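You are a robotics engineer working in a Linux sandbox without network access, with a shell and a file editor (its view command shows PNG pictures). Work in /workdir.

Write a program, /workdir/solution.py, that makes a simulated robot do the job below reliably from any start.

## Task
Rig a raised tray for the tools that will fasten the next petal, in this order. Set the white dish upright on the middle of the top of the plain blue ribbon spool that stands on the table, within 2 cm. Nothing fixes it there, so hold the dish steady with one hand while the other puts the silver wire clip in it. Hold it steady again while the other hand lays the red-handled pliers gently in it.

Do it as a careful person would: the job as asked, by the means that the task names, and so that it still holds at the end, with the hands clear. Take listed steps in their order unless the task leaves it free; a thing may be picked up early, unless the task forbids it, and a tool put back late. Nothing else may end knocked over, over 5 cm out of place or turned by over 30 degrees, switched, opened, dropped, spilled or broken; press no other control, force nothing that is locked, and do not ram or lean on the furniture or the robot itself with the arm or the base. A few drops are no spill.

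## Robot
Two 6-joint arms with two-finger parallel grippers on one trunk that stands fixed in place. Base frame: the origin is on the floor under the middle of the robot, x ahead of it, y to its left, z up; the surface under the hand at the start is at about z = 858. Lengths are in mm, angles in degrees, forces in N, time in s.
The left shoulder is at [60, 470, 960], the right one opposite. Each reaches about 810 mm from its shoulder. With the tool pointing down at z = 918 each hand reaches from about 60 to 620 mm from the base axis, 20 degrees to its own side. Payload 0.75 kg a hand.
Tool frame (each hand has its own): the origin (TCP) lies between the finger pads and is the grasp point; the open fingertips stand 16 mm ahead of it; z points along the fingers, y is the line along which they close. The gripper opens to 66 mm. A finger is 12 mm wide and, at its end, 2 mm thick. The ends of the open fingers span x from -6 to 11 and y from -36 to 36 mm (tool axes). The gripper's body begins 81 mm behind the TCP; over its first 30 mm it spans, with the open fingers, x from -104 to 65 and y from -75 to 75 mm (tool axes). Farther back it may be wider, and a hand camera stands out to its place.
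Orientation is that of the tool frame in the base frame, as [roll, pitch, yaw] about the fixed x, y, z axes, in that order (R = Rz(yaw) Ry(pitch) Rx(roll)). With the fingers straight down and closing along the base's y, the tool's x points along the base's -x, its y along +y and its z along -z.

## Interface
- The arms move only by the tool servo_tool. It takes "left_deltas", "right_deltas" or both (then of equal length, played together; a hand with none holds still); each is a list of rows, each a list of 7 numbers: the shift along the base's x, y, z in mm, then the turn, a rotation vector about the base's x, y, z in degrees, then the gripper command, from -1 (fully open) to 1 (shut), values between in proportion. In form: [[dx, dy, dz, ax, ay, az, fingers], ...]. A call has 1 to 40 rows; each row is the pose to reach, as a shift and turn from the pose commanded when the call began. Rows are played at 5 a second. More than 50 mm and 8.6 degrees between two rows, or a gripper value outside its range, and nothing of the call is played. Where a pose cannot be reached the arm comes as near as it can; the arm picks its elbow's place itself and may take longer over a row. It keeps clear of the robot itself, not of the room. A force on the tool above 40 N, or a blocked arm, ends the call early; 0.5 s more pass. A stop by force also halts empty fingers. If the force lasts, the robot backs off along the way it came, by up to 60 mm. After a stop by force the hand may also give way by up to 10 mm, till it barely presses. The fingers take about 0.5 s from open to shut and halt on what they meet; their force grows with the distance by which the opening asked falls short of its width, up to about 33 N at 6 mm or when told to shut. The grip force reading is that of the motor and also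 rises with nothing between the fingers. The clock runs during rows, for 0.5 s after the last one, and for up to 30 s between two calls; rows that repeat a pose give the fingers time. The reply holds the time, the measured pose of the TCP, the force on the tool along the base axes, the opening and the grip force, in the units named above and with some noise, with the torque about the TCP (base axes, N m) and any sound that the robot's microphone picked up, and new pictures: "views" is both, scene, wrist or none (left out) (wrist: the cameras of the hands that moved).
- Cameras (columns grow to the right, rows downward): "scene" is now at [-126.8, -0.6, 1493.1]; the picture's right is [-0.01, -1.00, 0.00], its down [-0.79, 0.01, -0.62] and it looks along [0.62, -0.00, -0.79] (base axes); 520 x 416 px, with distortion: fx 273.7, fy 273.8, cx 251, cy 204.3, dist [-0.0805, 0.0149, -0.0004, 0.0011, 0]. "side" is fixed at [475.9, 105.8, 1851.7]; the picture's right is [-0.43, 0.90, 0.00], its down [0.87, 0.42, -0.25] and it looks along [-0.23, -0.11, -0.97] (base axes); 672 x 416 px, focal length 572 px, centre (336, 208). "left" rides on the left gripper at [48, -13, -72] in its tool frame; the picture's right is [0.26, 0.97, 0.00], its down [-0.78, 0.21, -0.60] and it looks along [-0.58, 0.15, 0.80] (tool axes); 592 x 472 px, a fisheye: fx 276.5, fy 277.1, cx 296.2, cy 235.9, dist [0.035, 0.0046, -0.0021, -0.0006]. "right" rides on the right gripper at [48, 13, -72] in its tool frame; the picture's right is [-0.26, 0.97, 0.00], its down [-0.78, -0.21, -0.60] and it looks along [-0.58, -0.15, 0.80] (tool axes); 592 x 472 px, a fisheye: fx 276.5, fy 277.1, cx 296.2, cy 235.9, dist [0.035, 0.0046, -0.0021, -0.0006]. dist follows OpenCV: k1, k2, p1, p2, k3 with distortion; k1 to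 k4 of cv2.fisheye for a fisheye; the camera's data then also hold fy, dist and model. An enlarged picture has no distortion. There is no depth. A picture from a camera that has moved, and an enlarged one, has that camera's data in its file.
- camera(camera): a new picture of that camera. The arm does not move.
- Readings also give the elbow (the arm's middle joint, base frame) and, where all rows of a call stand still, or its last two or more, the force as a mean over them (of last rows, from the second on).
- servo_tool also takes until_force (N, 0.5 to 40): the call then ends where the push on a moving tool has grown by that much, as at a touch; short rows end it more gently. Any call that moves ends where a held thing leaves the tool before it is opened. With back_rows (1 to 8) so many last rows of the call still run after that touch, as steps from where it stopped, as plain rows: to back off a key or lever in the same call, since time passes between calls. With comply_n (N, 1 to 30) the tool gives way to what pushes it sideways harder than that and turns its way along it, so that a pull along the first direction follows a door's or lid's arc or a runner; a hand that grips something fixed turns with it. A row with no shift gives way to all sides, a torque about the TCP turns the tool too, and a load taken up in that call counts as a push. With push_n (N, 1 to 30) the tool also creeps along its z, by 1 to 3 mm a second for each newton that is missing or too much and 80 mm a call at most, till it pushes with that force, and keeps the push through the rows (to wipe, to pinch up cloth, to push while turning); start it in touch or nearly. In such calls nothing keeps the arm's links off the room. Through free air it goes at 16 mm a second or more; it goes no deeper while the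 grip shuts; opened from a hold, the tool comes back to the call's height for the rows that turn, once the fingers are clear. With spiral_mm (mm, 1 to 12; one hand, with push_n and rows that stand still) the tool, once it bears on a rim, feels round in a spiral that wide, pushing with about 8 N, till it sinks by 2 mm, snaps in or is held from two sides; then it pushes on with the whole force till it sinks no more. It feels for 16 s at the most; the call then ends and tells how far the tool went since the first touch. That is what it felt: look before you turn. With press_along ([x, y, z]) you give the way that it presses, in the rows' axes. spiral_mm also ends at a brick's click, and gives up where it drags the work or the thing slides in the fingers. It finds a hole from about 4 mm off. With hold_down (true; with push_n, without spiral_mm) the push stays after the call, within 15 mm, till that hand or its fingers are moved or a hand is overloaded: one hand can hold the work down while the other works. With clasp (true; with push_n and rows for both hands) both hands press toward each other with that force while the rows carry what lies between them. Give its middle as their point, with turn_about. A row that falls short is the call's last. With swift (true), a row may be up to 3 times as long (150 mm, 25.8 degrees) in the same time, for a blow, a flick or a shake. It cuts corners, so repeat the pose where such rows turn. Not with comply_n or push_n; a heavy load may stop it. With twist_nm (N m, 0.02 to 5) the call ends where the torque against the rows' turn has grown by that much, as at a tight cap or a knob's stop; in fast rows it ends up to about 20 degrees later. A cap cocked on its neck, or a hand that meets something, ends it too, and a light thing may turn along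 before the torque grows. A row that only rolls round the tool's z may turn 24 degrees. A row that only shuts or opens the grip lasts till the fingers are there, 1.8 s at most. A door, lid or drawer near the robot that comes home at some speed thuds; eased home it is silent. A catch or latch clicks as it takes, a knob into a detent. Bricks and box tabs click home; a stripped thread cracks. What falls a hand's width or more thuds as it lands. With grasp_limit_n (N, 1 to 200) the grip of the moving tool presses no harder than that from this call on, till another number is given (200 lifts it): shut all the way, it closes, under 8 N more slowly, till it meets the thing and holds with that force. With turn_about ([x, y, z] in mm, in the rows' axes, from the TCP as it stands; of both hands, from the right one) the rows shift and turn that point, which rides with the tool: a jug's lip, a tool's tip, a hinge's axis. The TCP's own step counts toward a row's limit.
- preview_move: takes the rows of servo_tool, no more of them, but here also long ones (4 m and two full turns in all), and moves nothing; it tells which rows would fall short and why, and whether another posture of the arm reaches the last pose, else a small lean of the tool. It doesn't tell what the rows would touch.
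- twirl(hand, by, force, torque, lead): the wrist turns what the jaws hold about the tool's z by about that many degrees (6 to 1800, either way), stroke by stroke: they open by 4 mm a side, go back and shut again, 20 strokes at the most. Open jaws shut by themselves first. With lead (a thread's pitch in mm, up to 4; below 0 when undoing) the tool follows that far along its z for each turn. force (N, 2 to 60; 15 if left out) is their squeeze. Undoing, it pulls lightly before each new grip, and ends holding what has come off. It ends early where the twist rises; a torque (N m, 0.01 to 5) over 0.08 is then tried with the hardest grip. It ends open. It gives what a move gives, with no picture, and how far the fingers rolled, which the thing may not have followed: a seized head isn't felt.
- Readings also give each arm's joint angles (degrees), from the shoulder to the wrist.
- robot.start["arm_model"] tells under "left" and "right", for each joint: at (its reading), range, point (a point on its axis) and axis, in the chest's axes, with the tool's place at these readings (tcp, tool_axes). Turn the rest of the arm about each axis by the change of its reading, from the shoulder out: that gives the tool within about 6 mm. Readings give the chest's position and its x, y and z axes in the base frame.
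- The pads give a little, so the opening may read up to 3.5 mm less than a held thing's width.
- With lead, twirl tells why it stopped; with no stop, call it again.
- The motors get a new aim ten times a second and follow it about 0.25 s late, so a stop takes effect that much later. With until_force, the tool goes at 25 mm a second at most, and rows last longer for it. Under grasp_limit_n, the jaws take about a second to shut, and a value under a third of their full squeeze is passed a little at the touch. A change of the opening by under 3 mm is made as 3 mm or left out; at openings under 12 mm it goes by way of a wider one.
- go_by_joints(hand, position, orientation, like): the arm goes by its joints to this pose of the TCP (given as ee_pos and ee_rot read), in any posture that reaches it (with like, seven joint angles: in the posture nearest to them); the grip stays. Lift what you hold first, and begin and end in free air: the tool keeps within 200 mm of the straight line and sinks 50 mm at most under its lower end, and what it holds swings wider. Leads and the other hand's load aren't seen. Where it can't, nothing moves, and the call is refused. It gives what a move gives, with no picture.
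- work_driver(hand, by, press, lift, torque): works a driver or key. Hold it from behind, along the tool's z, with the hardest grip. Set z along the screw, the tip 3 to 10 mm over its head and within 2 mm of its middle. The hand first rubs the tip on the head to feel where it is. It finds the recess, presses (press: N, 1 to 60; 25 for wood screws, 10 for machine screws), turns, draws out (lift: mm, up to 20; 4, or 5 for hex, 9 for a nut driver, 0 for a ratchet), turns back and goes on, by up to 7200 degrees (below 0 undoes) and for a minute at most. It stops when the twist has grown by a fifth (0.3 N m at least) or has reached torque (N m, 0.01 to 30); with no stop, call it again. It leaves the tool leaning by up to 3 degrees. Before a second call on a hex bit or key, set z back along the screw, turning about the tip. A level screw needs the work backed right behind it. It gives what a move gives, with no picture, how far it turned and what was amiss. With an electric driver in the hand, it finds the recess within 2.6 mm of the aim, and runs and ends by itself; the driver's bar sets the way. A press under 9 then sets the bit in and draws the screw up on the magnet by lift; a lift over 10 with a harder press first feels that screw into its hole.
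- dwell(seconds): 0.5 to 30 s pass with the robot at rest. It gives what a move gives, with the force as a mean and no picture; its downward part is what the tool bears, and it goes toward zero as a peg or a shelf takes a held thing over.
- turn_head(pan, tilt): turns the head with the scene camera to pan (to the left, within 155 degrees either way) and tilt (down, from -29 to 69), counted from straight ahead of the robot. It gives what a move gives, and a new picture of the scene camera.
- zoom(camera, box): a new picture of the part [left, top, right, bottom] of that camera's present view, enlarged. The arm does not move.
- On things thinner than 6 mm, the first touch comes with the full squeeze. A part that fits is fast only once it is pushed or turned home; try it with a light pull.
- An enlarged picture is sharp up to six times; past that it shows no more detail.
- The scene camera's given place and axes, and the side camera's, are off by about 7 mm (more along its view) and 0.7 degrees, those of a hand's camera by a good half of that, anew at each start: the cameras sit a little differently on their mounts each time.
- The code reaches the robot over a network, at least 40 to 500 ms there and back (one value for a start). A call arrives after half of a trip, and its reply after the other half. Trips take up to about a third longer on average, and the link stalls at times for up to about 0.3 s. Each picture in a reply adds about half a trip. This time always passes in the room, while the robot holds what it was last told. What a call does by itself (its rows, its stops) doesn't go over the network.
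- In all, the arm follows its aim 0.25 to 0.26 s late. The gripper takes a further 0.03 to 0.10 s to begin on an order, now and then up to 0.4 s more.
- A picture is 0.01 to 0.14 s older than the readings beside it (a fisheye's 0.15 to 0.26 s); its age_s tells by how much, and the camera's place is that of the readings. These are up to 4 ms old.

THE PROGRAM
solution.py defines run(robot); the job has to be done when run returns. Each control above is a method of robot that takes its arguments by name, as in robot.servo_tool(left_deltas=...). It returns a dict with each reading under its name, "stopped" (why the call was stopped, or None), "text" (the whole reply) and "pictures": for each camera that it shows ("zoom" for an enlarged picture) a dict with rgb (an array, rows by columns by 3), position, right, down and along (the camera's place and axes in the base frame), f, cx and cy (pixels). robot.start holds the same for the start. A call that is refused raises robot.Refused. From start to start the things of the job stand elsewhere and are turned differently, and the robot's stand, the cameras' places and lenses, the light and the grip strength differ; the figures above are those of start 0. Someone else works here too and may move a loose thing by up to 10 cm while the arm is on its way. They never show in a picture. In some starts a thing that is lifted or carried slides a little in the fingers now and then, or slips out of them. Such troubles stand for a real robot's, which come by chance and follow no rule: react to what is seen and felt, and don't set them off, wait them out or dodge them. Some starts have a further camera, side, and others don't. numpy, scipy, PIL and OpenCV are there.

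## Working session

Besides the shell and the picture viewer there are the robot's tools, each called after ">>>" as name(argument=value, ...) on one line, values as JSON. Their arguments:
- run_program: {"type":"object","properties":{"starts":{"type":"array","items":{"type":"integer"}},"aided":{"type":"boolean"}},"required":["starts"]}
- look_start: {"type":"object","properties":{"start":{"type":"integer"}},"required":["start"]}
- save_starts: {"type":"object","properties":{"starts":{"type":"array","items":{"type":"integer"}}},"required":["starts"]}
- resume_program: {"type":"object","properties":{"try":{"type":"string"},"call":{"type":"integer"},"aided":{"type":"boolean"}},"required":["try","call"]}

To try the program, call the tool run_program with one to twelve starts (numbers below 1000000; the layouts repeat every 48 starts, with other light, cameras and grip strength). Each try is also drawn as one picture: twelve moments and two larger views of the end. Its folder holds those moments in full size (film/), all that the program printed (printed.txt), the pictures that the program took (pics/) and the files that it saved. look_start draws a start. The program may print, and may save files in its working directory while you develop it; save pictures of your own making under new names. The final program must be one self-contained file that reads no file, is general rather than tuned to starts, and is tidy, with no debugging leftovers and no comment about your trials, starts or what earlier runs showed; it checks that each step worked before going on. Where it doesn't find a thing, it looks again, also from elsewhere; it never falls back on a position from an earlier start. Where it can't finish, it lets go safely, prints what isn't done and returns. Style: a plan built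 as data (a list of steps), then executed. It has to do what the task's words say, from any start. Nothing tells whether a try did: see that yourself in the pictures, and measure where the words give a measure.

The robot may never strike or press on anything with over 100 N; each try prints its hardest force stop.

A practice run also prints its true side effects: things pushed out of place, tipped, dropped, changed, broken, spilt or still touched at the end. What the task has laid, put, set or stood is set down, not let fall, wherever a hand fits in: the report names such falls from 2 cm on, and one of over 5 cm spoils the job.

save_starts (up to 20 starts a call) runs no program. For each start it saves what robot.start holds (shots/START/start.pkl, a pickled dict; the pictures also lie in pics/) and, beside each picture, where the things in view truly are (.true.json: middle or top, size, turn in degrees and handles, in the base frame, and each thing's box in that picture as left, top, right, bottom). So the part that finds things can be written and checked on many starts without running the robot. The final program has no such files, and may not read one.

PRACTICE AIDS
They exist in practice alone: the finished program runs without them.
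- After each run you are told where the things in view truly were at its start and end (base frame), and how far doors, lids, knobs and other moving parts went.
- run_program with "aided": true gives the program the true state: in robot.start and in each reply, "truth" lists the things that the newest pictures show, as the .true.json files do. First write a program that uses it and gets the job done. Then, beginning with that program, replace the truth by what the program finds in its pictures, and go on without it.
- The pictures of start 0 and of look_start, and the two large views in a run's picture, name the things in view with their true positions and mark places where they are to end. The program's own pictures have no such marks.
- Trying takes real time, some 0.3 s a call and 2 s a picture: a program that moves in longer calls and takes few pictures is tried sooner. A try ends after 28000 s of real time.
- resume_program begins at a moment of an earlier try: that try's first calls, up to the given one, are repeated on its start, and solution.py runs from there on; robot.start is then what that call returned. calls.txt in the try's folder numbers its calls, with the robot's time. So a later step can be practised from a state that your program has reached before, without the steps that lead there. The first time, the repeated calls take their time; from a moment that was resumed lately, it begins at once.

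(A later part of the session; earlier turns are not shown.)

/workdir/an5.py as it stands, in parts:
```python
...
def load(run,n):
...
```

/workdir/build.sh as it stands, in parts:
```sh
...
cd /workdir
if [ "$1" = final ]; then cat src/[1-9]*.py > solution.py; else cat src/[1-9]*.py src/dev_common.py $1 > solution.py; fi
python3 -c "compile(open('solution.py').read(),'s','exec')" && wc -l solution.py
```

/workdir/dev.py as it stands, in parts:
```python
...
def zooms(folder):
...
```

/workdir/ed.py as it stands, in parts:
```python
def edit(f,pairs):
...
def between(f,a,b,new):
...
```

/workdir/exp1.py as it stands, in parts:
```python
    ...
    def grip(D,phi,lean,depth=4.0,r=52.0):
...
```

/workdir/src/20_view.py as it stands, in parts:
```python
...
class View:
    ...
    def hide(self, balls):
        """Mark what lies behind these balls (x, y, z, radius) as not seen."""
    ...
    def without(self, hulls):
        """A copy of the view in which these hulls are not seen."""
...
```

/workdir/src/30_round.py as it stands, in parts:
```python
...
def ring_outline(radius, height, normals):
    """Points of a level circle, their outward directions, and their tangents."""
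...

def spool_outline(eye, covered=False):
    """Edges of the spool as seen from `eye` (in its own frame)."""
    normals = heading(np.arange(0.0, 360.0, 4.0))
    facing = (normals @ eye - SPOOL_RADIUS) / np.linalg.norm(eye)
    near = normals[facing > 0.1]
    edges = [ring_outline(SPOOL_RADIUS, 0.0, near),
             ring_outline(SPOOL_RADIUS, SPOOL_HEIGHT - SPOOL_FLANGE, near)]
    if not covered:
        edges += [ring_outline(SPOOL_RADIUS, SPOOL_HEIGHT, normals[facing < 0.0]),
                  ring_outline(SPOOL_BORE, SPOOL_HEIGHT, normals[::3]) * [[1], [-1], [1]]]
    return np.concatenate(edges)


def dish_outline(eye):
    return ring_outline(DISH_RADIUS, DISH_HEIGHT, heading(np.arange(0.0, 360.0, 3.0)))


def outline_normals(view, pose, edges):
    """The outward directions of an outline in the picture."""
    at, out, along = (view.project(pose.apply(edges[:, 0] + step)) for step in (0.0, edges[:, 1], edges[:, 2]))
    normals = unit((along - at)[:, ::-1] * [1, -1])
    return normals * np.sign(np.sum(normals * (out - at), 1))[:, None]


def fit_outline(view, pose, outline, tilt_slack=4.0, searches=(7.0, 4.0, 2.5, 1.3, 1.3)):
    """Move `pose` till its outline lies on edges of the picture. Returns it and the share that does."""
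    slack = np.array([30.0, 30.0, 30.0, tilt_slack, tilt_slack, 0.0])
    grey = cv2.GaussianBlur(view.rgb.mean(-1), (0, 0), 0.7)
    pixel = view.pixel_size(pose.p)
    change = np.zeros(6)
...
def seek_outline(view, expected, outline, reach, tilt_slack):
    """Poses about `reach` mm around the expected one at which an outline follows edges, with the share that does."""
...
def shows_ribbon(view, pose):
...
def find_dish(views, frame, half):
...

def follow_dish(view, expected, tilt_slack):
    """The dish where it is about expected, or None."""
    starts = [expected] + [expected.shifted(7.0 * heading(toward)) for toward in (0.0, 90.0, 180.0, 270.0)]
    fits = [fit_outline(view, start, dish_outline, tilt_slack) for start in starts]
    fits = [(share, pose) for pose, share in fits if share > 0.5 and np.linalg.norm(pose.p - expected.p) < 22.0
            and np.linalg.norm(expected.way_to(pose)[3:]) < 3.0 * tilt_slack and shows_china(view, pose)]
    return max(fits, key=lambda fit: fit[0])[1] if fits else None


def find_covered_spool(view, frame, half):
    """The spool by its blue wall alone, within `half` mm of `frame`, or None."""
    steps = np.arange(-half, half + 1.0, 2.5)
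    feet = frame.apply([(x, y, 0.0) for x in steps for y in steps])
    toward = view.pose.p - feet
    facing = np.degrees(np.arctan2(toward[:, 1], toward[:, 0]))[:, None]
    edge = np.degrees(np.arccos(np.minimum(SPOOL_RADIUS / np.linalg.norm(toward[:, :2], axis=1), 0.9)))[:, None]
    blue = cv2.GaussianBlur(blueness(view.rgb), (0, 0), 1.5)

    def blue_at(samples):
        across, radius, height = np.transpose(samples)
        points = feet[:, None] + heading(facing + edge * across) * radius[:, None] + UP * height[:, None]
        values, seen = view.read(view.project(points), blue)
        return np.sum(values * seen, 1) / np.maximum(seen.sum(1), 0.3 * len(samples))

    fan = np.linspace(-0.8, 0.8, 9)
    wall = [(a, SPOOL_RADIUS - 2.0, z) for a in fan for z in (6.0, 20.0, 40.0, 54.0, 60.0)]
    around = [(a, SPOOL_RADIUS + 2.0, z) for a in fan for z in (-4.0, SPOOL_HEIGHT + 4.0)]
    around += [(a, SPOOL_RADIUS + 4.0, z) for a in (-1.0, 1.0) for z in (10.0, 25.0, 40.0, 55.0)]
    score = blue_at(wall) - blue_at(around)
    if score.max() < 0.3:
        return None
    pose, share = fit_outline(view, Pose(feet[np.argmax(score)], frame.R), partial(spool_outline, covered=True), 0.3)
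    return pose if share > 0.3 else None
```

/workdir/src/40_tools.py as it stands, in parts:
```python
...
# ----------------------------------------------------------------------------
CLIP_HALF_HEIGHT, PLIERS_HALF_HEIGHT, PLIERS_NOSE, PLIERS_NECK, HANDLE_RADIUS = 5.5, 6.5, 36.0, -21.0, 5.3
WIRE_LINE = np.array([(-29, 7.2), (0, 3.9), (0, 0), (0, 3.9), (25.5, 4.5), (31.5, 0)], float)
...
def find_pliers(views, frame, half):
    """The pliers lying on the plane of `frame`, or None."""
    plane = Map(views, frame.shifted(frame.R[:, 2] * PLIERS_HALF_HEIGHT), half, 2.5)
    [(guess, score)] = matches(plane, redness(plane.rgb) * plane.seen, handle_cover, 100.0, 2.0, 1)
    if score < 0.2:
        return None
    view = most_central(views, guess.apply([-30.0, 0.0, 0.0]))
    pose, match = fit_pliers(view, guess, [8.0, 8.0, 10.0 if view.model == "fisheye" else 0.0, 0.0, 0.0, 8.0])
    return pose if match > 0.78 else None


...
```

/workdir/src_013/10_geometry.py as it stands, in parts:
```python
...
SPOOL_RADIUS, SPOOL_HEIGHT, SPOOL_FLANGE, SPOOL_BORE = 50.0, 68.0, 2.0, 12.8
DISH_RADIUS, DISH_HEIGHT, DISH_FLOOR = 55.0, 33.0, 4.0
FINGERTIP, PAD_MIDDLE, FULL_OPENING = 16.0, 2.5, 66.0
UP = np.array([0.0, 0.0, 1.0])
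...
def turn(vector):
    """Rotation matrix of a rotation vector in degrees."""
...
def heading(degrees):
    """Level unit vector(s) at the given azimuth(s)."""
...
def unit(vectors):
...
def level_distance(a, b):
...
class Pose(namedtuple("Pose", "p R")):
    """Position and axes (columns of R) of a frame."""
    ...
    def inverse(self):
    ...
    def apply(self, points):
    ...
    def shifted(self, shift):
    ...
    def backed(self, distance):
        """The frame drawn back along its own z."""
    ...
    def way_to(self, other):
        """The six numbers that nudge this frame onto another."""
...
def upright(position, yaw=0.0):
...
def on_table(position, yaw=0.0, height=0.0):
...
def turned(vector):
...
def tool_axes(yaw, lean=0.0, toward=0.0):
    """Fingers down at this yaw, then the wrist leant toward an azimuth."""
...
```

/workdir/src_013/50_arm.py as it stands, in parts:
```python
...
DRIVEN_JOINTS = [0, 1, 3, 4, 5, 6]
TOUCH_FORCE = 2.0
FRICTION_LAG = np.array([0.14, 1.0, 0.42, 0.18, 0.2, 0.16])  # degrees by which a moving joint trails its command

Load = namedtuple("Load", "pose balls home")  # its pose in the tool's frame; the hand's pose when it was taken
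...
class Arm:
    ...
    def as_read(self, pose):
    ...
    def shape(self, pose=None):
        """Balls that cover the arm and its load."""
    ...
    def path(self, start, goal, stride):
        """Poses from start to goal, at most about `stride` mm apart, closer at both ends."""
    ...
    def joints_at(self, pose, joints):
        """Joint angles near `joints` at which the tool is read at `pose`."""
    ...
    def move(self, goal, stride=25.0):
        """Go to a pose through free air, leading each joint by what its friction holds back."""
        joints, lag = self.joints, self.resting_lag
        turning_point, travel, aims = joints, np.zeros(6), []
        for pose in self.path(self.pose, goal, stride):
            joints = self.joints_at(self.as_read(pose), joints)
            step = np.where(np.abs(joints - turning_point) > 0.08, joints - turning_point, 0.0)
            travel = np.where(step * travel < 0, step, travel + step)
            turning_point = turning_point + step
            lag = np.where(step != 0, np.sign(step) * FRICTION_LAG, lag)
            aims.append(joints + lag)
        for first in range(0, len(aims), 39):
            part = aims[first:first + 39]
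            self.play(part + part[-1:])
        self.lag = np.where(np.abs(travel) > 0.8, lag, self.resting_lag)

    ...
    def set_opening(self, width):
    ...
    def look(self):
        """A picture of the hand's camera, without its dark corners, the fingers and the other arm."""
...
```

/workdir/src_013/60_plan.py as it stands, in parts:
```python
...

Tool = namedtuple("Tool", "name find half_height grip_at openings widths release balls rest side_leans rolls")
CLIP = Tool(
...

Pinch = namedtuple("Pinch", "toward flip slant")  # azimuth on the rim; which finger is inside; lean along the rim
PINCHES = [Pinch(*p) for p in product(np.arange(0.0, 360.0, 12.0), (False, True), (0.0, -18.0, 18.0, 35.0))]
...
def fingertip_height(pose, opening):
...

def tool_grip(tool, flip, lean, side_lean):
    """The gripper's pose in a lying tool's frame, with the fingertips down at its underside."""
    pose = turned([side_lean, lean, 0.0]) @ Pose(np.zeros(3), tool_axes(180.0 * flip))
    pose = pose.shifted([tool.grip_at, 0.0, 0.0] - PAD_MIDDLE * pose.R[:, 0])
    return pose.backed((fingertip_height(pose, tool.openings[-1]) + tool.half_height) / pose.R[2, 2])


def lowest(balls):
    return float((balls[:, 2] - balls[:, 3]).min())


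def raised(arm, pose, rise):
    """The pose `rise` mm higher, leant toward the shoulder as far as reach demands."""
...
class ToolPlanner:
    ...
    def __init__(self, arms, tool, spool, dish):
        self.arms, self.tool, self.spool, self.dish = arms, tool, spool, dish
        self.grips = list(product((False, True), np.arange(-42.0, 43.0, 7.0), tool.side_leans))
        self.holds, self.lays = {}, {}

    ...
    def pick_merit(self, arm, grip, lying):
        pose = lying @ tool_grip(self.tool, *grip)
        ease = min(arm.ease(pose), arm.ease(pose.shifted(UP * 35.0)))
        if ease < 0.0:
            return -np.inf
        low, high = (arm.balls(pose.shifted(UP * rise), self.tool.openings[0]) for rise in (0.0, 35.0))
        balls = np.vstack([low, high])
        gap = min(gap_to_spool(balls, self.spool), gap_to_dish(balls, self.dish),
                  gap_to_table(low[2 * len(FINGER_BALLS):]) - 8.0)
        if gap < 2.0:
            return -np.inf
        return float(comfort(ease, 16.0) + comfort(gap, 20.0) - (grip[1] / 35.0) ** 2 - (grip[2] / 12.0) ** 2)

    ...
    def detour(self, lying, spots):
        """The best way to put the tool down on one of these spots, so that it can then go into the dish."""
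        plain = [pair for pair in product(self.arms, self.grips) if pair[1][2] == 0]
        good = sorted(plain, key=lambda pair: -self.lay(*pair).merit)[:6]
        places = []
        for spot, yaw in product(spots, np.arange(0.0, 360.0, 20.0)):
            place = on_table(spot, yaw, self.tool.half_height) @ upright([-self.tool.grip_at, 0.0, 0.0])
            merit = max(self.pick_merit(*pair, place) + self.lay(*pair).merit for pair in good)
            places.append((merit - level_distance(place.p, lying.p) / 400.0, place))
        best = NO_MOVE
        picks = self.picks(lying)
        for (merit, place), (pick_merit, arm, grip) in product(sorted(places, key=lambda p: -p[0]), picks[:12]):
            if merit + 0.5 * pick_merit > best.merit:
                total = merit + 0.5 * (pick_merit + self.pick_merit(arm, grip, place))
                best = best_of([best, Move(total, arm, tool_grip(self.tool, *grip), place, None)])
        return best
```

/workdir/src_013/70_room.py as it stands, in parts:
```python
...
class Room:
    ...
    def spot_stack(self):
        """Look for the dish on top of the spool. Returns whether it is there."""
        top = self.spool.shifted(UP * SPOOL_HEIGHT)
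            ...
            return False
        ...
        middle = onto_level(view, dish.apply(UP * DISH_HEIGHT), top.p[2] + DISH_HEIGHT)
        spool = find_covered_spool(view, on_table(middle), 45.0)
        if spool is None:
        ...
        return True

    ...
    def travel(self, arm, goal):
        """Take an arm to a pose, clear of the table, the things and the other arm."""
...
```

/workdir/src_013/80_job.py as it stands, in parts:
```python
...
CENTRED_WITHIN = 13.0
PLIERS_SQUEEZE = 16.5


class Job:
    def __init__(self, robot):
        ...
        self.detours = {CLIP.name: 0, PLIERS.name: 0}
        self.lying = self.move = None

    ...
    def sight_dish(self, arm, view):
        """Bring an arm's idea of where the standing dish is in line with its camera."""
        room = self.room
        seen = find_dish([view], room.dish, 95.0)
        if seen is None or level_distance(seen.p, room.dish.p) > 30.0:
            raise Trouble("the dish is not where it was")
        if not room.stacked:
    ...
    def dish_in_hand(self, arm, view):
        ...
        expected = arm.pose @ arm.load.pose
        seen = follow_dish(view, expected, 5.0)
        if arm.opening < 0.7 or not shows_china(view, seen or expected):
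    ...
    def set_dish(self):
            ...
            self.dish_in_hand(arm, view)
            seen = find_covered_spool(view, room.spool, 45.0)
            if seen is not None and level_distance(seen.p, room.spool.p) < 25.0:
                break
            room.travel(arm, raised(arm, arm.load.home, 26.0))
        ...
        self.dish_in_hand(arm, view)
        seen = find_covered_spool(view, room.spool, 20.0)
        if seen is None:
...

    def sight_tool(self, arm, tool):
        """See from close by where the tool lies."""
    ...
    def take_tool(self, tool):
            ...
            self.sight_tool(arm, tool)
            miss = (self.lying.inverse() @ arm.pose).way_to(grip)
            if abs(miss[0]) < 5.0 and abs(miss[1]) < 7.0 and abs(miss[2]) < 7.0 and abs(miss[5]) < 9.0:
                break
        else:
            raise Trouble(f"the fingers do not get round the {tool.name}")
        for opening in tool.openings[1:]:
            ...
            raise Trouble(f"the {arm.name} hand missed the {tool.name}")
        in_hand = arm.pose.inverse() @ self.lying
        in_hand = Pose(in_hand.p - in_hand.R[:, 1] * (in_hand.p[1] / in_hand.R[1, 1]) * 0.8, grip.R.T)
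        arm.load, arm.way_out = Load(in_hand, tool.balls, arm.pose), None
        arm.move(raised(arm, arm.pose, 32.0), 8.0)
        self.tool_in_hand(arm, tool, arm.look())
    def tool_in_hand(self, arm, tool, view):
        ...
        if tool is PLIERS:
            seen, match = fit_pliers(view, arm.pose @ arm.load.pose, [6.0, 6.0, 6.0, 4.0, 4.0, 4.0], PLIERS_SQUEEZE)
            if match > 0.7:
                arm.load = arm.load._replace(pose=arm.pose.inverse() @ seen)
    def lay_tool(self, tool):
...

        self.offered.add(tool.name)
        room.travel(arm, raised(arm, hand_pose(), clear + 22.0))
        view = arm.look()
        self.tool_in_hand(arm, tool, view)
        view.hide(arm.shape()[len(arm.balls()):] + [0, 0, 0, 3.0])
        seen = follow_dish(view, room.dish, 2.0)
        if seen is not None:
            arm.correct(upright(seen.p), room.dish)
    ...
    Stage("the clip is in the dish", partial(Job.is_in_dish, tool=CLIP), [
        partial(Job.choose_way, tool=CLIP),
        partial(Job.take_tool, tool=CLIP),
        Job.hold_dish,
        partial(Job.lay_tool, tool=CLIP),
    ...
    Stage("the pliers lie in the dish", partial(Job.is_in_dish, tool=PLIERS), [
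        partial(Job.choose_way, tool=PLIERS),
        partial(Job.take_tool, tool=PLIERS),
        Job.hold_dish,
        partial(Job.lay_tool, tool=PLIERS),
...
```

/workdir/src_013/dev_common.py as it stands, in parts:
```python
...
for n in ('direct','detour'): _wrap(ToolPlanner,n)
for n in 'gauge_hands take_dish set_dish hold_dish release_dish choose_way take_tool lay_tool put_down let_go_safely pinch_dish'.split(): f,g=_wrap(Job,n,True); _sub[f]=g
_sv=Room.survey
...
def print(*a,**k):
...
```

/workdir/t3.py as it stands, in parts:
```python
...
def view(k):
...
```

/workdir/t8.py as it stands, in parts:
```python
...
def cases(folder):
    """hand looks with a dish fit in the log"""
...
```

View /workdir/v/a.png

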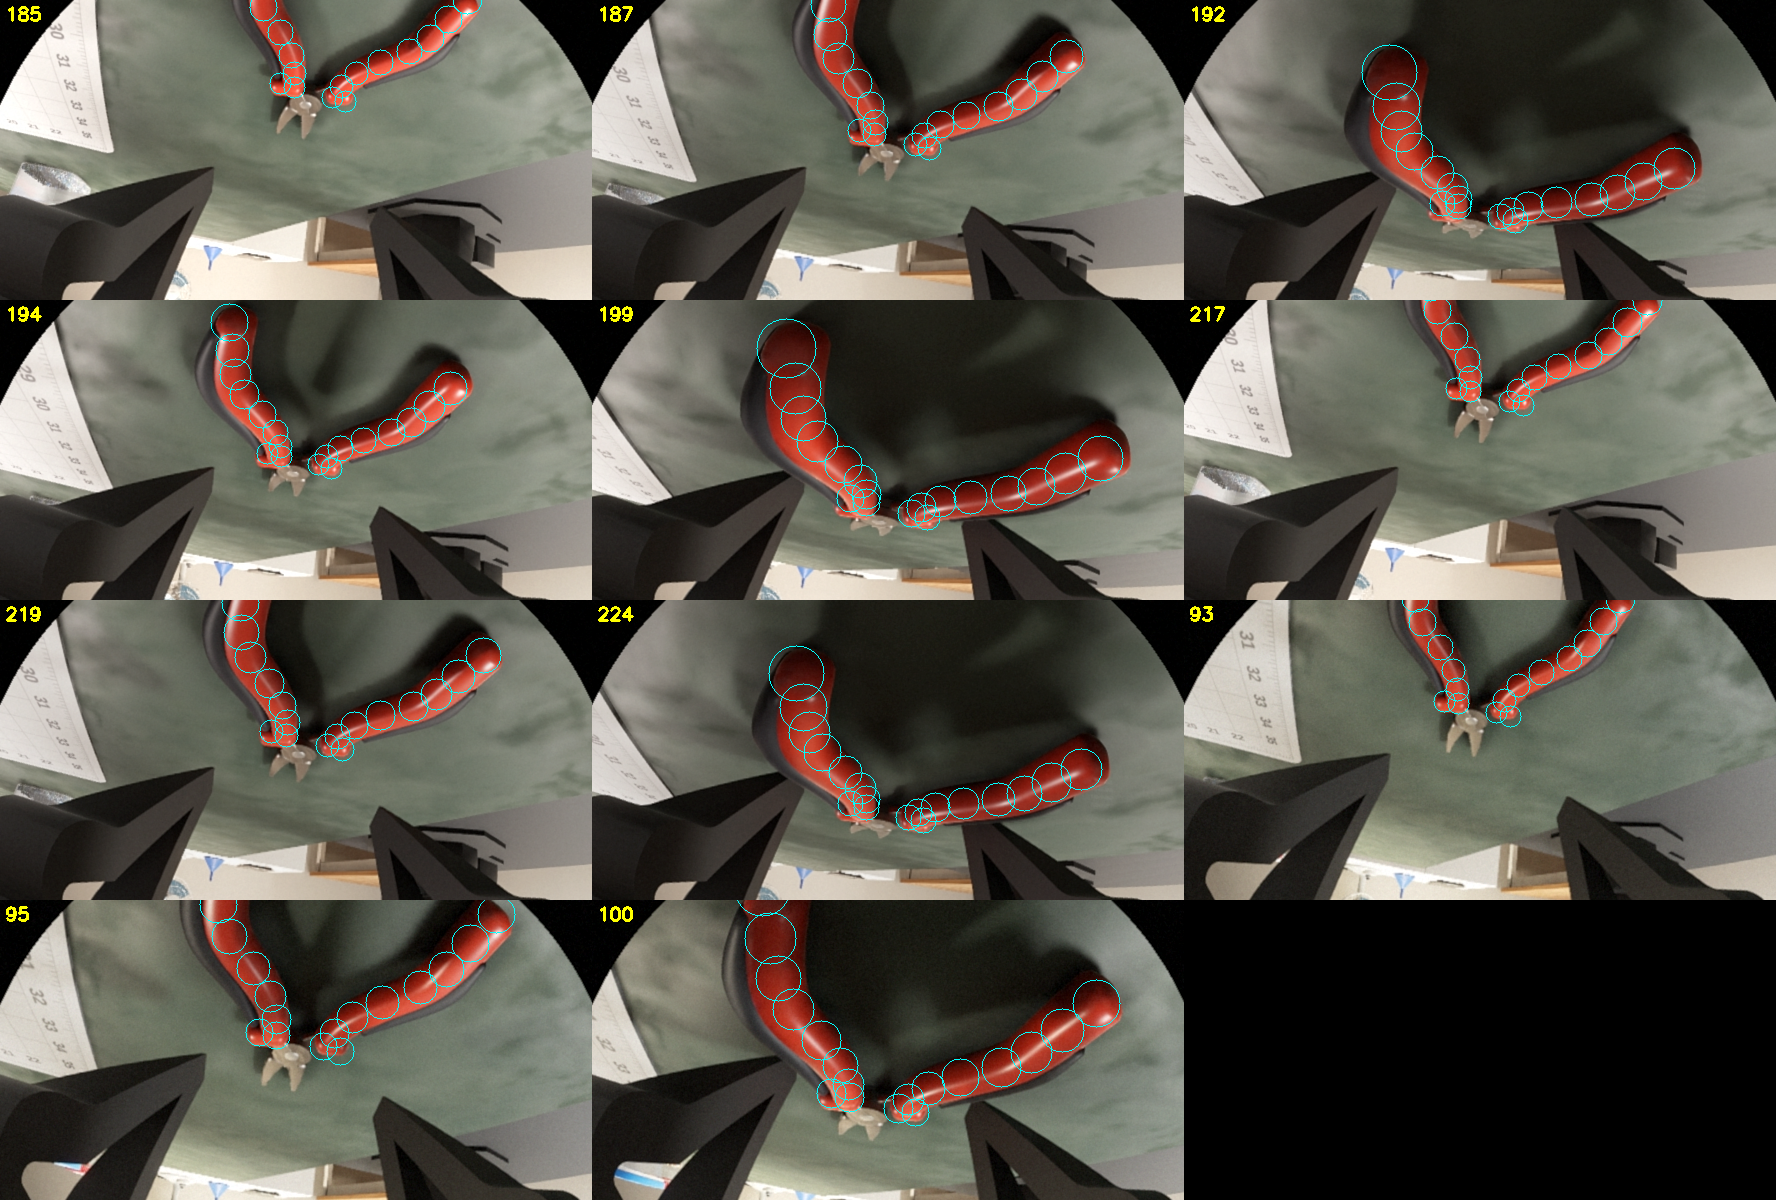

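```bash
cd /workdir; python3 - <<'EOF'
from ed import *
# ---- round things
edit('src/10_geometry.py',[('DISH_RADIUS, DISH_HEIGHT, DISH_FLOOR = 55.0, 33.0, 4.0','DISH_RADIUS, DISH_HEIGHT, DISH_FLOOR, BELLY_RADIUS, BELLY_HEIGHT = 55.0, 33.0, 4.0, 51.3, 17.8')])
between('src/30_round.py','def dish_outline(eye):','def outline_normals','''def dish_outline(eye):
    """The rim, and the belly of the wall where it shows beyond that."""
    normals = heading(np.arange(0.0, 360.0, 3.0))
    rim, belly = ((radius - normals @ eye) / (eye[2] - height)
                  for radius, height in ((DISH_RADIUS, DISH_HEIGHT), (BELLY_RADIUS, BELLY_HEIGHT)))
    return np.concatenate([ring_outline(DISH_RADIUS, DISH_HEIGHT, normals),
                           ring_outline(BELLY_RADIUS, BELLY_HEIGHT, normals[belly > rim + 0.02])])


def dish_hull(dish):
    ring = heading(np.arange(0.0, 360.0, 15.0))
    return dish.apply(np.vstack([ring * (radius + 1.5) + UP * height for radius, height in (
        (DISH_RADIUS, DISH_HEIGHT), (BELLY_RADIUS, BELLY_HEIGHT), (0.7 * DISH_RADIUS, 0.0))]))


''')
between('src/30_round.py','def spool_outline(','def dish_outline','''def spool_outline(eye):
    """Edges of the spool as seen from `eye` (in its own frame)."""
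    normals = heading(np.arange(0.0, 360.0, 4.0))
    facing = (normals @ eye - SPOOL_RADIUS) / np.linalg.norm(eye)
    return np.concatenate([ring_outline(SPOOL_RADIUS, 0.0, normals[facing > 0.03]),
                           ring_outline(SPOOL_RADIUS, SPOOL_HEIGHT - SPOOL_FLANGE, normals[facing > 0.03]),
                           ring_outline(SPOOL_RADIUS, SPOOL_HEIGHT, normals[facing < 0.0]),
                           ring_outline(SPOOL_BORE, SPOOL_HEIGHT, normals[::3]) * [[1], [-1], [1]]])


''')
between('src/30_round.py','def follow_dish(',None,'''def follow(view, expected, reach, tilt_slack, outline, looks_right, least):
    """A round thing about `reach` mm from where it is expected, with at least this share of its outline, or None."""
    fits = [(pose, share) for pose, share in seek_outline(view, expected, outline, reach, tilt_slack)
            if share > least and np.linalg.norm(pose.p - expected.p) < 3.5 * reach
            and np.linalg.norm(expected.way_to(pose)[3:]) < 3.0 * tilt_slack and looks_right(view, pose)]
    return max(fits, key=lambda fit: fit[1])[0] if fits else None


def follow_dish(view, expected, reach, tilt_slack):
    return follow(view, expected, reach, tilt_slack, dish_outline, shows_china, 0.55)


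def follow_spool_under(view, dish, expected, reach):
    return follow(view.without([dish_hull(dish)]), expected, reach, 1.0, spool_outline, shows_ribbon, 0.25)


''')
edit('src/70_room.py',[('spool = find_covered_spool(view, on_table(middle), 45.0)','spool = follow_spool_under(view, dish, on_table(middle), 14.0)')])
# ---- arm
edit('src/50_arm.py',[('TOUCH_FORCE = 2.0\n','TOUCH_FORCE = 2.0\nSAG = 0.04  # mm by which the tool sinks for each mm that it reaches out\n'),
('''        turning_point, travel, aims = joints, np.zeros(6), []
        for pose in self.path(self.pose, goal, stride):
            joints = self.joints_at(self.as_read(pose), joints)
''','''        turning_point, travel, aims = joints, np.zeros(6), []
        for pose in self.path(self.pose, goal, stride):
            outward = level_distance(pose.p, self.shoulder) - level_distance(self.pose.p, self.shoulder)
            joints = self.joints_at(self.as_read(pose).shifted(UP * SAG * outward), joints)
''')])
# ---- plan
between('src/60_plan.py','Tool = namedtuple(','Pinch = namedtuple','''Tool = namedtuple("Tool", "name find half_height holds openings widths release balls middle rest side_leans rolls")
CLIP = Tool(
    name="clip", find=find_clip, half_height=CLIP_HALF_HEIGHT, holds=[upright([0.0, 0.0, 0.0])],
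    openings=(40.0, 22.0), widths=(2.5, 18.0), release=20.0,
    balls=np.array([(x, 0, 0, 6) for x in (-26, -13, 0, 13, 26)], float), middle=0.0,
    rest=upright(UP * (DISH_FLOOR + CLIP_HALF_HEIGHT)), side_leans=(0, -10, 10, -20, 20), rolls=(0, -12, 12, -24, 24))
PLIERS = Tool(  # taken by one handle, which leaves their spring slack
    name="pliers", find=find_pliers, half_height=PLIERS_HALF_HEIGHT,
    holds=[upright([-36.0, side * 18.5, 0.0], -side * 32.0) for side in (-1.0, 1.0)],
    openings=(34.0,), widths=(6.0, 19.0), release=24.0,
    balls=np.array([(x, side * y, 0, r) for side in (-1, 1) for x, y, r in (
        (33, 6, 4), (16, 6, 5), (-10, 14, 7), (-28, 13, 7), (-42, 23, 8), (-54, 30, 8), (-66, 31, 7), (-78, 31, 6))], float),
    middle=-22.0, rest=Pose(np.array([4.0, 0.0, 22.5]), turn([0.0, 17.5, 0.0])), side_leans=(0,), rolls=(0, -10, 10))

''')
between('src/60_plan.py','def tool_grip(','def lowest','''def tool_grip(tool, hold, flip, lean, side_lean):
    """The gripper's pose in a lying tool's frame, with the fingertips down at its underside."""
    pose = tool.holds[hold] @ turned([side_lean, lean, 0.0]) @ Pose(np.zeros(3), tool_axes(180.0 * flip))
    pose = pose.shifted(-PAD_MIDDLE * pose.R[:, 0])
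    return pose.backed((fingertip_height(pose, tool.openings[-1]) + tool.half_height) / pose.R[2, 2])


''')
edit('src/60_plan.py',[('self.grips = list(product((False, True), np.arange(-42.0, 43.0, 7.0), tool.side_leans))','self.grips = list(product(range(len(tool.holds)), (False, True), np.arange(-42.0, 43.0, 7.0), tool.side_leans))'),
('(grip[1] / 35.0) ** 2 - (grip[2] / 12.0) ** 2','(grip[2] / 30.0) ** 2 - (grip[3] / 12.0) ** 2'),
('if pair[1][2] == 0]','if pair[1][3] == 0]'),('upright([-self.tool.grip_at, 0.0, 0.0])','upright([-self.tool.middle, 0.0, 0.0])')])
edit('src/40_tools.py',[('PLIERS_NOSE, PLIERS_NECK, HANDLE_RADIUS = 5.5, 6.5, 36.0, -21.0, 5.3','PLIERS_NOSE, HANDLE_RADIUS = 5.5, 6.5, 36.0, 5.3'),('match > 0.78','match > 0.85')])
# ---- job
edit('src/80_job.py',[('PLIERS_SQUEEZE = 16.5\n','IN_SIGHT = np.array([15.0, 0.0, 75.0])  # where, in the tool\'s frame, the open hand sees the whole dish\n'),
('self.lying = self.move = None','self.lying = self.move = self.lay_gauge = None'),
('''        seen = find_dish([view], room.dish, 95.0)
        if seen is None or level_distance(seen.p, room.dish.p) > 30.0:
''','''        seen = follow_dish(view, room.dish, 11.0, 4.0)
        if seen is None:
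'''),
('seen = follow_dish(view, expected, 5.0)','seen = follow_dish(view, expected, 7.0, 5.0)'),
('''            seen = find_covered_spool(view, room.spool, 45.0)
            if seen is not None and level_distance(seen.p, room.spool.p) < 25.0:
''','''            seen = follow_spool_under(view, arm.pose @ arm.load.pose, room.spool, 9.0)
            if seen is not None:
'''),
('seen = find_covered_spool(view, room.spool, 20.0)','seen = follow_spool_under(view, arm.pose @ arm.load.pose, room.spool, 5.0)'),
('''    def sight_tool(self''','''    def gauge_at_dish(self):
        """While it is still empty, learn how the hand truly stands in the posture in which it will lay the tool down."""
        room, arm = self.room, self.move.arm
        axes = (self.move.goal @ self.move.grip).R
        arm.set_opening(FULL_OPENING)
        room.travel(arm, raised(arm, Pose(room.dish.p + UP * DISH_HEIGHT - axes @ IN_SIGHT, axes), 0.0))
        self.sight_dish(arm, arm.look())
        self.lay_gauge = arm.true_shift, arm.true_turn

    def sight_tool(self'''),
('''            miss = (self.lying.inverse() @ arm.pose).way_to(grip)
            if abs(miss[0]) < 5.0 and abs(miss[1]) < 7.0 and abs(miss[2]) < 7.0 and abs(miss[5]) < 9.0:
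''','''            miss = (self.lying.inverse() @ arm.pose).way_to(grip)
            across = unit(grip.R[:, 1] * [1.0, 1.0, 0.0])
            along = np.cross(across, UP)
            if abs(miss[:3] @ along) < 5.0 and abs(miss[:3] @ across) < 7.0 and miss[2] > -7.0 and abs(miss[5]) < 9.0:
'''),
('''        in_hand = arm.pose.inverse() @ self.lying
        in_hand = Pose(in_hand.p - in_hand.R[:, 1] * (in_hand.p[1] / in_hand.R[1, 1]) * 0.8, grip.R.T)
        arm.load, arm.way_out = Load(in_hand, tool.balls, arm.pose), None
''','''        in_hand = grip.shifted(-along * (miss[:3] @ along)).inverse()
        arm.load, arm.way_out = Load(in_hand, tool.balls, arm.pose), None
'''),
('''[6.0, 6.0, 6.0, 4.0, 4.0, 4.0], PLIERS_SQUEEZE)
            if match > 0.7:''','''[4.0, 4.0, 4.0, 3.0, 3.0, 3.0])
            if match > 0.8:'''),
('''        self.offered.add(tool.name)
''','''        self.offered.add(tool.name)
        arm.true_shift, arm.true_turn = self.lay_gauge
'''),
('''        view.hide(arm.shape()[len(arm.balls()):] + [0, 0, 0, 3.0])
        seen = follow_dish(view, room.dish, 2.0)
''','''        view.hide(arm.shape()[len(arm.balls()):] + [0, 0, 0, 3.0])
        seen = follow_dish(view, room.dish, 3.0, 1.5)
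'''),
('''        partial(Job.choose_way, tool=CLIP),
''','''        partial(Job.choose_way, tool=CLIP),
        Job.gauge_at_dish,
'''),
('''        partial(Job.choose_way, tool=PLIERS),
''','''        partial(Job.choose_way, tool=PLIERS),
        Job.gauge_at_dish,
''')])
edit('src/dev_common.py',[('find_covered_spool','follow_spool_under'),("'gauge_hands take_dish","'gauge_hands gauge_at_dish take_dish")])
EOF
cat t5.py; cat > t10.py <<'EOF'
from t8 import *
for f in sys.argv[1:]:
    for n,v,hp,ex,kind in cases(f):
        if kind!='follow_dish' or not 30<n<100 or ex.p[2]<928: continue
        d=follow_dish(v,ex,10.,4.)
        sp=on_table(ex.p)
        r=seek_outline(v.without([dish_hull(d)]),sp,spool_outline,9.,1.)
        print(n,[(p.p.round(1),round(p.tilt,1),round(s,2),shows_ribbon(v.without([dish_hull(d)]),p)) for p,s in r])
    for n,v,T in zooms(f):
        if n in (104,46,89,133,426):
            d=find_dish([v],upright(np.array(T['dish'][0])+[18,0,-17]),80.)
            print('zoom',n,d.p,fit_outline(v,d,dish_outline)[1],[(p.p.round(1),round(p.tilt,1),round(s,2)) for p,s in seek_outline(v.without([dish_hull(d)]),on_table(d.p),spool_outline,14.,1.)],'true off',np.array(T['spool'][0])-T['dish'][0])
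EOF
python3 t10.py runs/013_start0 runs/013_start22
```

```text
from dev import *
class FR:
    def __init__(s,d): s.start=d
def layout(s):
    d=pickle.load(open(f'shots/{s}/start.pkl','rb')); T={}
    for f in glob.glob(f'shots/{s}/pics/*.true.json'):
        for t in json.load(open(f))['things']: T[t['name']]=t
    L=Link(FR(d)); 
    sp=upright(T['spare plain ribbon spool']['centre'][:2]+[858]); di=upright(T['sprinkle dish']['centre'][:2]+[858])
    cl=upright(T['wire clip']['centre'],T['wire clip']['yaw'])
    pl=upright(T['pliers handle']['pivot'],T['needle nose pliers']['yaw']+11)
    l,r=Arm(L,'left'),Arm(L,'right'); l.other,r.other=r,l
    return l,r,sp,di,cl,pl
def desc(c,tool,dish):
    if c.arm is None: return 'NONE'
    P=c.goal@c.grip; z=c.grip.R[:,2]; H=dish@dish_grip(c.pinch); hb=c.arm.other.balls(H,4)
    return f'{c.merit:5.1f} {c.arm.name[0]} pk({np.degrees(np.arcsin(-z[0])):3.0f},{np.degrees(np.arcsin(-z[1])):3.0f},f{int(c.grip.R[0,0]>0)}) y{c.goal.yaw:4.0f} e{c.arm.ease(P):3.0f} h{c.pinch[0]:3.0f},{c.pinch[1]:d},{c.pinch[2]:3.0f} e{c.arm.other.ease(H):3.0f} g{gap_between(c.arm.balls(P,tool.release),hb):3.0f},{gap_between(place_balls(c.goal,tool.balls),hb):3.0f}'
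if __name__=='__main__':
  for s in map(int,sys.argv[1:]):
    left,right,sp,di,cl,pl=layout(s); arms=(left,right)
    t0=time.time(); m=plan_dish(arms,di,sp)
    dish=sp.shifted(UP*68); o=f'{s:2d} {m.merit:4.1f} {m.arm.name[0]} {m.pinch[0]:3.0f},{m.pinch[1]:d},{m.pinch[2]:3.0f} {m.goal.yaw:4.0f}'
    for tool,ly in ((CLIP,cl),(PLIERS,pl)):
        pn=ToolPlanner(arms,tool,sp,dish); c=pn.direct(ly); o+=' | '+desc(c,tool,dish)
        if c.merit<-6:
            spots=[p for p in product(np.arange(300,441,45),np.arange(-300,330,45)) if level_distance(p,sp.p)>150]
            d=pn.detour(ly,spots)
            if d.arm: o+=f'\n      detour {d.merit:.1f} {d.arm.name} to {d.goal.p[:2]} {wrap(d.goal.yaw-ly.yaw):.0f} -> '+desc(pn.direct(d.goal),tool,dish)
    print(o,'%.0fs'%(time.time()-t0),flush=True)
40 [(array([385.8,  37.3, 857.9]), 1.9, 0.45, np.True_)]
49 [(array([385.7,  37.4, 858.2]), 1.9, 0.48, np.True_)]
58 [(array([386. ,  37.5, 858.4]), 1.9, 0.46, np.True_)]
91 [(array([385.6,  37.3, 858.4]), 1.8, 0.52, np.True_)]
93 [(array([384.6,  39.7, 863.3]), 1.9, 0.49, np.True_), (array([384.6,  39.7, 863.7]), 1.9, 0.49, np.True_)]
zoom 104 [384.7  46.3 926.4] 0.9833333333333333 [(array([386.3,  41.2, 856.5]), 0.7, 0.77)] true off [ -2.  -5. -51.]
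zoom 426 [390.2  43.3 926.3] 0.9583333333333334 [(array([386.5,  41.3, 856.4]), 0.6, 0.8)] true off [ -7.  -2. -51.]
33 [(array([443.7, 100.4, 857.5]), 0.5, 0.51, np.True_)]
35 [(array([446.3,  98.6, 855.5]), 0.6, 0.46, np.True_)]
zoom 46 [438.   97.  926.5] 0.9666666666666667 [(array([444.5,  96.3, 856.5]), 0.9, 0.76)] true off [  3.   0. -51.]
zoom 89 [439.4  95.7 925.8] 0.9666666666666667 [(array([445.3,  96.4, 855.3]), 0.9, 0.77)] true off [  2.   2. -51.]
zoom 133 [443.2  96.6 926.4] 0.8333333333333334 [(array([444.6,  95.8, 856.7]), 1.0, 0.79)] true off [ -2.  -1. -51.]
```

```bash
cd /workdir; export OMP_NUM_THREADS=1; (python3 t5.py $(seq 0 23) > p0.txt &  python3 t5.py $(seq 24 47) > p1.txt; wait); cat p0.txt p1.txt
```

```text
 0 -2.3 r 276,0,  0    0 |  -2.7 l pk( 21, -0,f0) y  60 e 37 h204,0,  0 e 46 g 23, 19 |  -1.0 l pk(-18, 11,f1) y -72 e 39 h216,0,  0 e 73 g 36, 19 15s
 1 -2.6 r 264,0,  0  -12 |  -3.0 r pk(-28, -0,f1) y  72 e 27 h 36,0, 35 e 19 g 28, 21 |  -1.6 l pk(-29, 18,f1) y -36 e 21 h240,0,  0 e 58 g 32, 17 9s
 2 -1.9 r 288,0,  0    0 |  -2.7 l pk(-21, -0,f1) y-132 e 32 h252,1, 35 e 69 g 27, 17 |  -1.1 l pk(-18, 11,f1) y  12 e 49 h300,0,  0 e 68 g 36, 19 8s
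 3 -4.0 r 240,0, 18  -24 |  -2.8 l pk( 21, -0,f0) y  84 e 87 h288,1, 35 e 41 g 27, 17 |  -2.1 l pk(-12,  7,f1) y -60 e 52 h192,0, 35 e 41 g 36, 16 9s
 4 -2.3 r 276,0,  0  -12 |  -6.7 r pk(-35,  9,f0) y  48 e 44 h 12,0, 35 e 43 g 31, 21
      detour -5.8 left to [300. -75.] -59 ->  -2.4 r pk(-28, -0,f1) y  24 e 46 h 12,0, 35 e 43 g 33, 15 |  -1.0 l pk(-18, 11,f1) y -48 e 29 h240,0,  0 e 70 g 36, 19 16s
 5 -2.2 r 276,0,  0    0 |  -2.8 l pk(-21, 10,f1) y -72 e 26 h240,0,  0 e 64 g 23, 24 |  -1.2 l pk(-18, 11,f1) y  12 e 34 h288,0,  0 e 41 g 33, 17 4s
 6 -1.9 r 288,0,  0    0 |  -2.3 r pk(-28, -0,f1) y 108 e 87 h 84,0, 35 e 53 g 31, 17 |  -2.0 l pk(-29, 18,f1) y   0 e 25 h288,0,  0 e 86 g 50, 19 6s
 7 -2.1 r 288,0,  0    0 |  -2.7 l pk( 21, -0,f0) y  48 e 33 h252,1, 35 e 69 g 27, 17 |  -1.1 l pk(-18, 11,f1) y -60 e 36 h228,0,  0 e 58 g 36, 19 11s
 8 -2.2 r 276,0,  0  -12 |  -2.7 l pk( 21, -0,f0) y  48 e 36 h252,1, 35 e 77 g 27, 17 |  -1.0 l pk(-18, 11,f1) y -60 e 36 h228,0,  0 e 72 g 36, 19 8s
 9 -2.2 r 264,0,  0    0 |  -2.7 l pk(-21, -0,f1) y -72 e 30 h252,0,  0 e 76 g 23, 19 |  -1.0 l pk(-18, 11,f1) y -48 e 27 h240,0,  0 e 70 g 36, 19 5s
10 -2.2 r 288,0,  0    0 |  -2.7 l pk( 21, -0,f0) y  36 e 41 h240,1, 35 e 96 g 27, 17 |  -1.2 l pk(-12,  7,f1) y  24 e 80 h276,0, 18 e 87 g 31, 14 10s
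11 -2.1 r 300,0,  0    0 |  -2.7 l pk( 21, -0,f0) y  48 e 38 h252,1, 35 e 70 g 27, 17 |  -1.0 l pk(-18, 11,f1) y  12 e 52 h300,0,  0 e 78 g 36, 19 11s
12 -2.4 r 276,0,  0    0 |  -2.5 r pk( 21, -0,f0) y-156 e 35 h 12,0, 35 e 27 g 27, 15 |  -1.3 l pk(-18, 11,f1) y  12 e 30 h288,0,  0 e 28 g 33, 17 7s
13 -2.2 r 276,0,  0    0 |  -2.2 r pk(-21, -0,f1) y 132 e 41 h108,0, 35 e 77 g 27, 17 |  -1.1 l pk(-18, 11,f1) y  12 e 46 h288,0,  0 e 86 g 33, 17 7s
14 -2.4 r 252,0,  0    0 |  -2.9 l pk( 21, -0,f0) y 108 e 25 h252,0,  0 e 69 g 23, 19 |  -1.5 l pk(-29, 18,f1) y -48 e 37 h228,0,  0 e 70 g 32, 17 5s
15 -2.5 r 276,0,  0    0 |  -2.9 l pk( 21,-10,f0) y 156 e 26 h288,0,  0 e 47 g 23, 24 |  -1.6 l pk(-23,-14,f0) y-144 e 35 h264,0, 18 e 44 g 37, 18 5s
16 -3.0 r 264,0,  0  -12 |  -2.7 l pk( 21, -0,f0) y  60 e 63 h264,1, 35 e 60 g 27, 17 |  -1.2 l pk(-18, 11,f1) y -48 e 50 h240,0,  0 e 37 g 36, 19 8s
17 -1.9 r 288,0,  0    0 |  -2.7 l pk( 21, -0,f0) y 156 e 58 h  0,1, 35 e 75 g 27, 17 |  -1.0 l pk(-18, 11,f1) y   0 e 22 h288,0,  0 e 91 g 36, 19 5s
18 -2.4 r 276,0,  0    0 |  -2.9 r pk( 21, 10,f0) y-108 e 28 h108,0,  0 e 72 g 21, 18 |  -1.2 l pk(-18, 11,f1) y  12 e 34 h288,0,  0 e 40 g 33, 17 5s
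19 -1.8 r 276,0,  0    0 |  -2.6 l pk( 21, -0,f0) y  60 e 38 h204,0,  0 e 48 g 23, 19 |  -1.0 l pk(-18, 11,f1) y -72 e 40 h216,0,  0 e 75 g 36, 19 10s
20 -2.2 r 276,0,  0    0 |  -2.7 l pk( 21, -0,f0) y 108 e 23 h252,0,  0 e 72 g 23, 19 |  -1.2 l pk(-18, 11,f1) y  12 e 33 h288,0,  0 e 38 g 33, 17 4s
21 -2.5 r 264,0,  0  -12 |  -3.7 l pk(-21,-10,f1) y-132 e 27 h216,0, 35 e 49 g 24, 15 |  -1.9 l pk(-23,-14,f0) y-168 e 31 h240,0, 18 e 20 g 37, 18 4s
22 -2.4 r 264,0,  0  -12 |  -3.3 r pk(-35, -0,f0) y  60 e 27 h 24,0, 35 e 67 g 27, 21 |  -1.7 l pk(-23,-14,f1) y 168 e 44 h216,0, 18 e 39 g 31, 18 7s
23 -2.1 r 276,0,  0    0 |  -2.7 l pk( 21, -0,f0) y  48 e 31 h252,1, 35 e 71 g 27, 17 |  -1.0 l pk(-18, 11,f1) y -60 e 33 h228,0,  0 e 62 g 36, 19 7s
24 -2.1 r 288,0,  0    0 |  -2.8 l pk( 21,-10,f0) y 156 e 37 h288,0,  0 e 79 g 23, 24 |  -1.1 l pk(-18, 11,f1) y -48 e 24 h240,0,  0 e 57 g 36, 19 6s
25 -2.4 r 276,0,  0    0 |  -3.5 l pk(-21, -0,f0) y -48 e 43 h336,1, 35 e 45 g 28, 17 |  -1.1 l pk(-18, 11,f1) y  12 e 38 h288,0,  0 e 54 g 33, 17 4s
26 -2.0 r 288,0,  0    0 |  -2.7 r pk( 21, 10,f0) y -72 e 27 h 96,0, 18 e 61 g 25, 13 |  -1.1 l pk(-18, 11,f1) y  12 e 38 h288,0,  0 e 73 g 33, 17 7s
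27 -2.1 r 276,0,  0    0 |  -2.6 l pk( 21, -0,f0) y 180 e 44 h324,0,  0 e 69 g 23, 19 |  -1.0 l pk(-18, 11,f1) y   0 e 31 h288,0,  0 e 88 g 36, 19 7s
28 -1.9 r 288,0,  0    0 |  -3.3 l pk(-21, -0,f0) y-132 e 30 h252,1, 35 e 77 g 28, 17 |  -1.0 l pk(-18, 11,f1) y -72 e 53 h216,0,  0 e 68 g 36, 19 7s
29 -2.7 r 252,0,  0    0 | -10.5 l pk( 27,-19,f1) y 144 e 29 h336,1, 35 e 20 g 31, 15
      detour -8.1 left to [345.  60.] 116 ->  -2.5 r pk(-28, -0,f1) y  84 e 34 h 72,0, 35 e 30 g 33, 15 |  -1.8 l pk(-23, 14,f1) y  12 e 33 h276,0,  0 e 27 g 38, 16 13s
30 -2.3 r 276,0,  0    0 |  -3.6 r pk(-21,-10,f0) y  84 e 36 h 72,0, 35 e 37 g 25, 15 |  -1.9 l pk(-29, 18,f0) y -12 e 31 h264,0,  0 e 85 g 34, 17 7s
31 -1.9 r 240,0,  0    0 |  -2.5 r pk(-28, -0,f1) y  84 e 38 h 72,0, 35 e 30 g 33, 15 |  -2.0 l pk(-29,-18,f1) y-108 e 36 h216,0, 18 e 71 g 34, 15 5s
32 -2.8 r 264,0,  0  -12 |  -3.2 l pk( 21, -0,f0) y  60 e 68 h264,1, 35 e 62 g 27, 17 |  -1.1 l pk(-18, 11,f1) y -48 e 47 h240,0,  0 e 53 g 36, 19 5s
33 -2.3 r 276,0,  0    0 |  -2.7 l pk(-21, -0,f1) y -72 e 25 h252,0,  0 e 70 g 23, 19 |  -1.0 l pk(-18, 11,f1) y -48 e 30 h240,0,  0 e 64 g 36, 19 9s
34 -2.3 r 252,0,  0    0 |  -6.7 r pk( 28,-10,f1) y -96 e 27 h 72,0, 35 e 28 g 22, 15
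      detour -5.0 right to [345. -75.] -125 ->  -2.5 r pk( 28, -0,f0) y -96 e 34 h 72,0, 35 e 28 g 33, 15 |  -1.8 l pk(-23, 14,f1) y  12 e 33 h276,0,  0 e 27 g 38, 16 9s
35 -1.8 r 288,0,  0    0 |  -2.7 l pk( 21, -0,f0) y  36 e 34 h240,1, 35 e 95 g 27, 17 |  -1.0 l pk(-18, 11,f1) y  12 e 53 h300,0,  0 e 79 g 36, 19 9s
36 -2.4 r 288,0,  0    0 |  -2.7 l pk( 21, -0,f0) y  36 e 78 h240,1, 35 e 95 g 27, 17 |  -1.0 l pk(-18, 11,f1) y -60 e 51 h228,0,  0 e 62 g 36, 19 7s
37 -2.1 r 276,0,  0    0 |  -2.2 r pk(-21, -0,f1) y 144 e 62 h120,0, 35 e 87 g 27, 17 |  -1.0 l pk(-18, 11,f1) y   0 e 25 h288,0,  0 e 90 g 36, 19 10s
38 -2.7 r 264,0,  0    0 |  -2.7 l pk( 21, -0,f0) y  48 e 39 h252,1, 35 e 71 g 27, 17 |  -1.6 l pk(-23,-14,f1) y 168 e 30 h216,0, 18 e 68 g 31, 18 10s
39 -2.7 r 276,0,  0    0 |  -2.4 r pk(-28, -0,f1) y  36 e 21 h 12,0, 35 e 52 g 31, 17 |  -1.0 l pk(-18, 11,f1) y -48 e 32 h240,0,  0 e 65 g 36, 19 8s
40 -2.0 r 252,0,  0    0 |  -6.4 r pk( 27, 19,f1) y -84 e 37 h 72,0, 35 e 45 g 29, 17
      detour -2.3 left to [345. 105.] -124 ->  -2.2 r pk(-21, -0,f1) y 108 e 40 h 84,0, 35 e 49 g 27, 17 |  -2.5 l pk(-35, 21,f0) y -24 e 26 h264,0,  0 e 87 g 44, 19 10s
41 -2.6 r 252,0,  0    0 |  -4.3 l pk(-28,-10,f1) y -96 e 25 h288,1, 35 e 27 g 32, 17 |  -1.5 l pk(-29, 18,f1) y -36 e 22 h240,0,  0 e 60 g 32, 17 6s
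42 -2.1 r 276,0,  0    0 |  -2.7 l pk( 21, -0,f0) y 108 e 25 h252,0,  0 e 70 g 23, 19 |  -1.4 l pk(-12,  7,f1) y  12 e 28 h264,0, 18 e 41 g 31, 14 6s
43 -2.0 r 276,0,  0    0 |  -6.1 l pk(-27,-19,f0) y -84 e 24 h264,0, 35 e 51 g 31, 15
      detour -5.4 left to [345.  60.] -7 ->  -2.2 r pk( 21, -0,f0) y -60 e 95 h 96,0, 35 e 68 g 27, 17 |  -1.4 l pk(-23, 14,f1) y   0 e 31 h288,0,  0 e 98 g 42, 19 14s
44 -2.1 r 276,0,  0    0 |  -2.7 l pk(-21, -0,f1) y -12 e 28 h312,0,  0 e 85 g 23, 19 |  -1.0 l pk(-18, 11,f1) y   0 e 34 h288,0,  0 e 89 g 36, 19 5s
45 -2.2 r 276,0,  0    0 |  -2.3 r pk( 21, -0,f0) y -84 e 90 h 72,0, 35 e 39 g 27, 17 |  -2.6 l pk(-35,-21,f0) y-108 e 28 h300,0,  0 e 56 g 43, 17 6s
46 -2.5 r 276,0,  0  -24 |  -4.4 l pk(-28, 10,f1) y -84 e 37 h288,1, 35 e 30 g 31, 15 |  -1.6 l pk(-29, 18,f1) y -36 e 23 h240,0,  0 e 51 g 32, 17 4s
47 -2.7 r 276,0,  0    0 |  -2.2 r pk( 21, -0,f0) y -60 e 30 h 96,0, 35 e 46 g 27, 17 |  -1.1 l pk(-18, 11,f1) y  12 e 39 h288,0,  0 e 62 g 33, 17 11s
```

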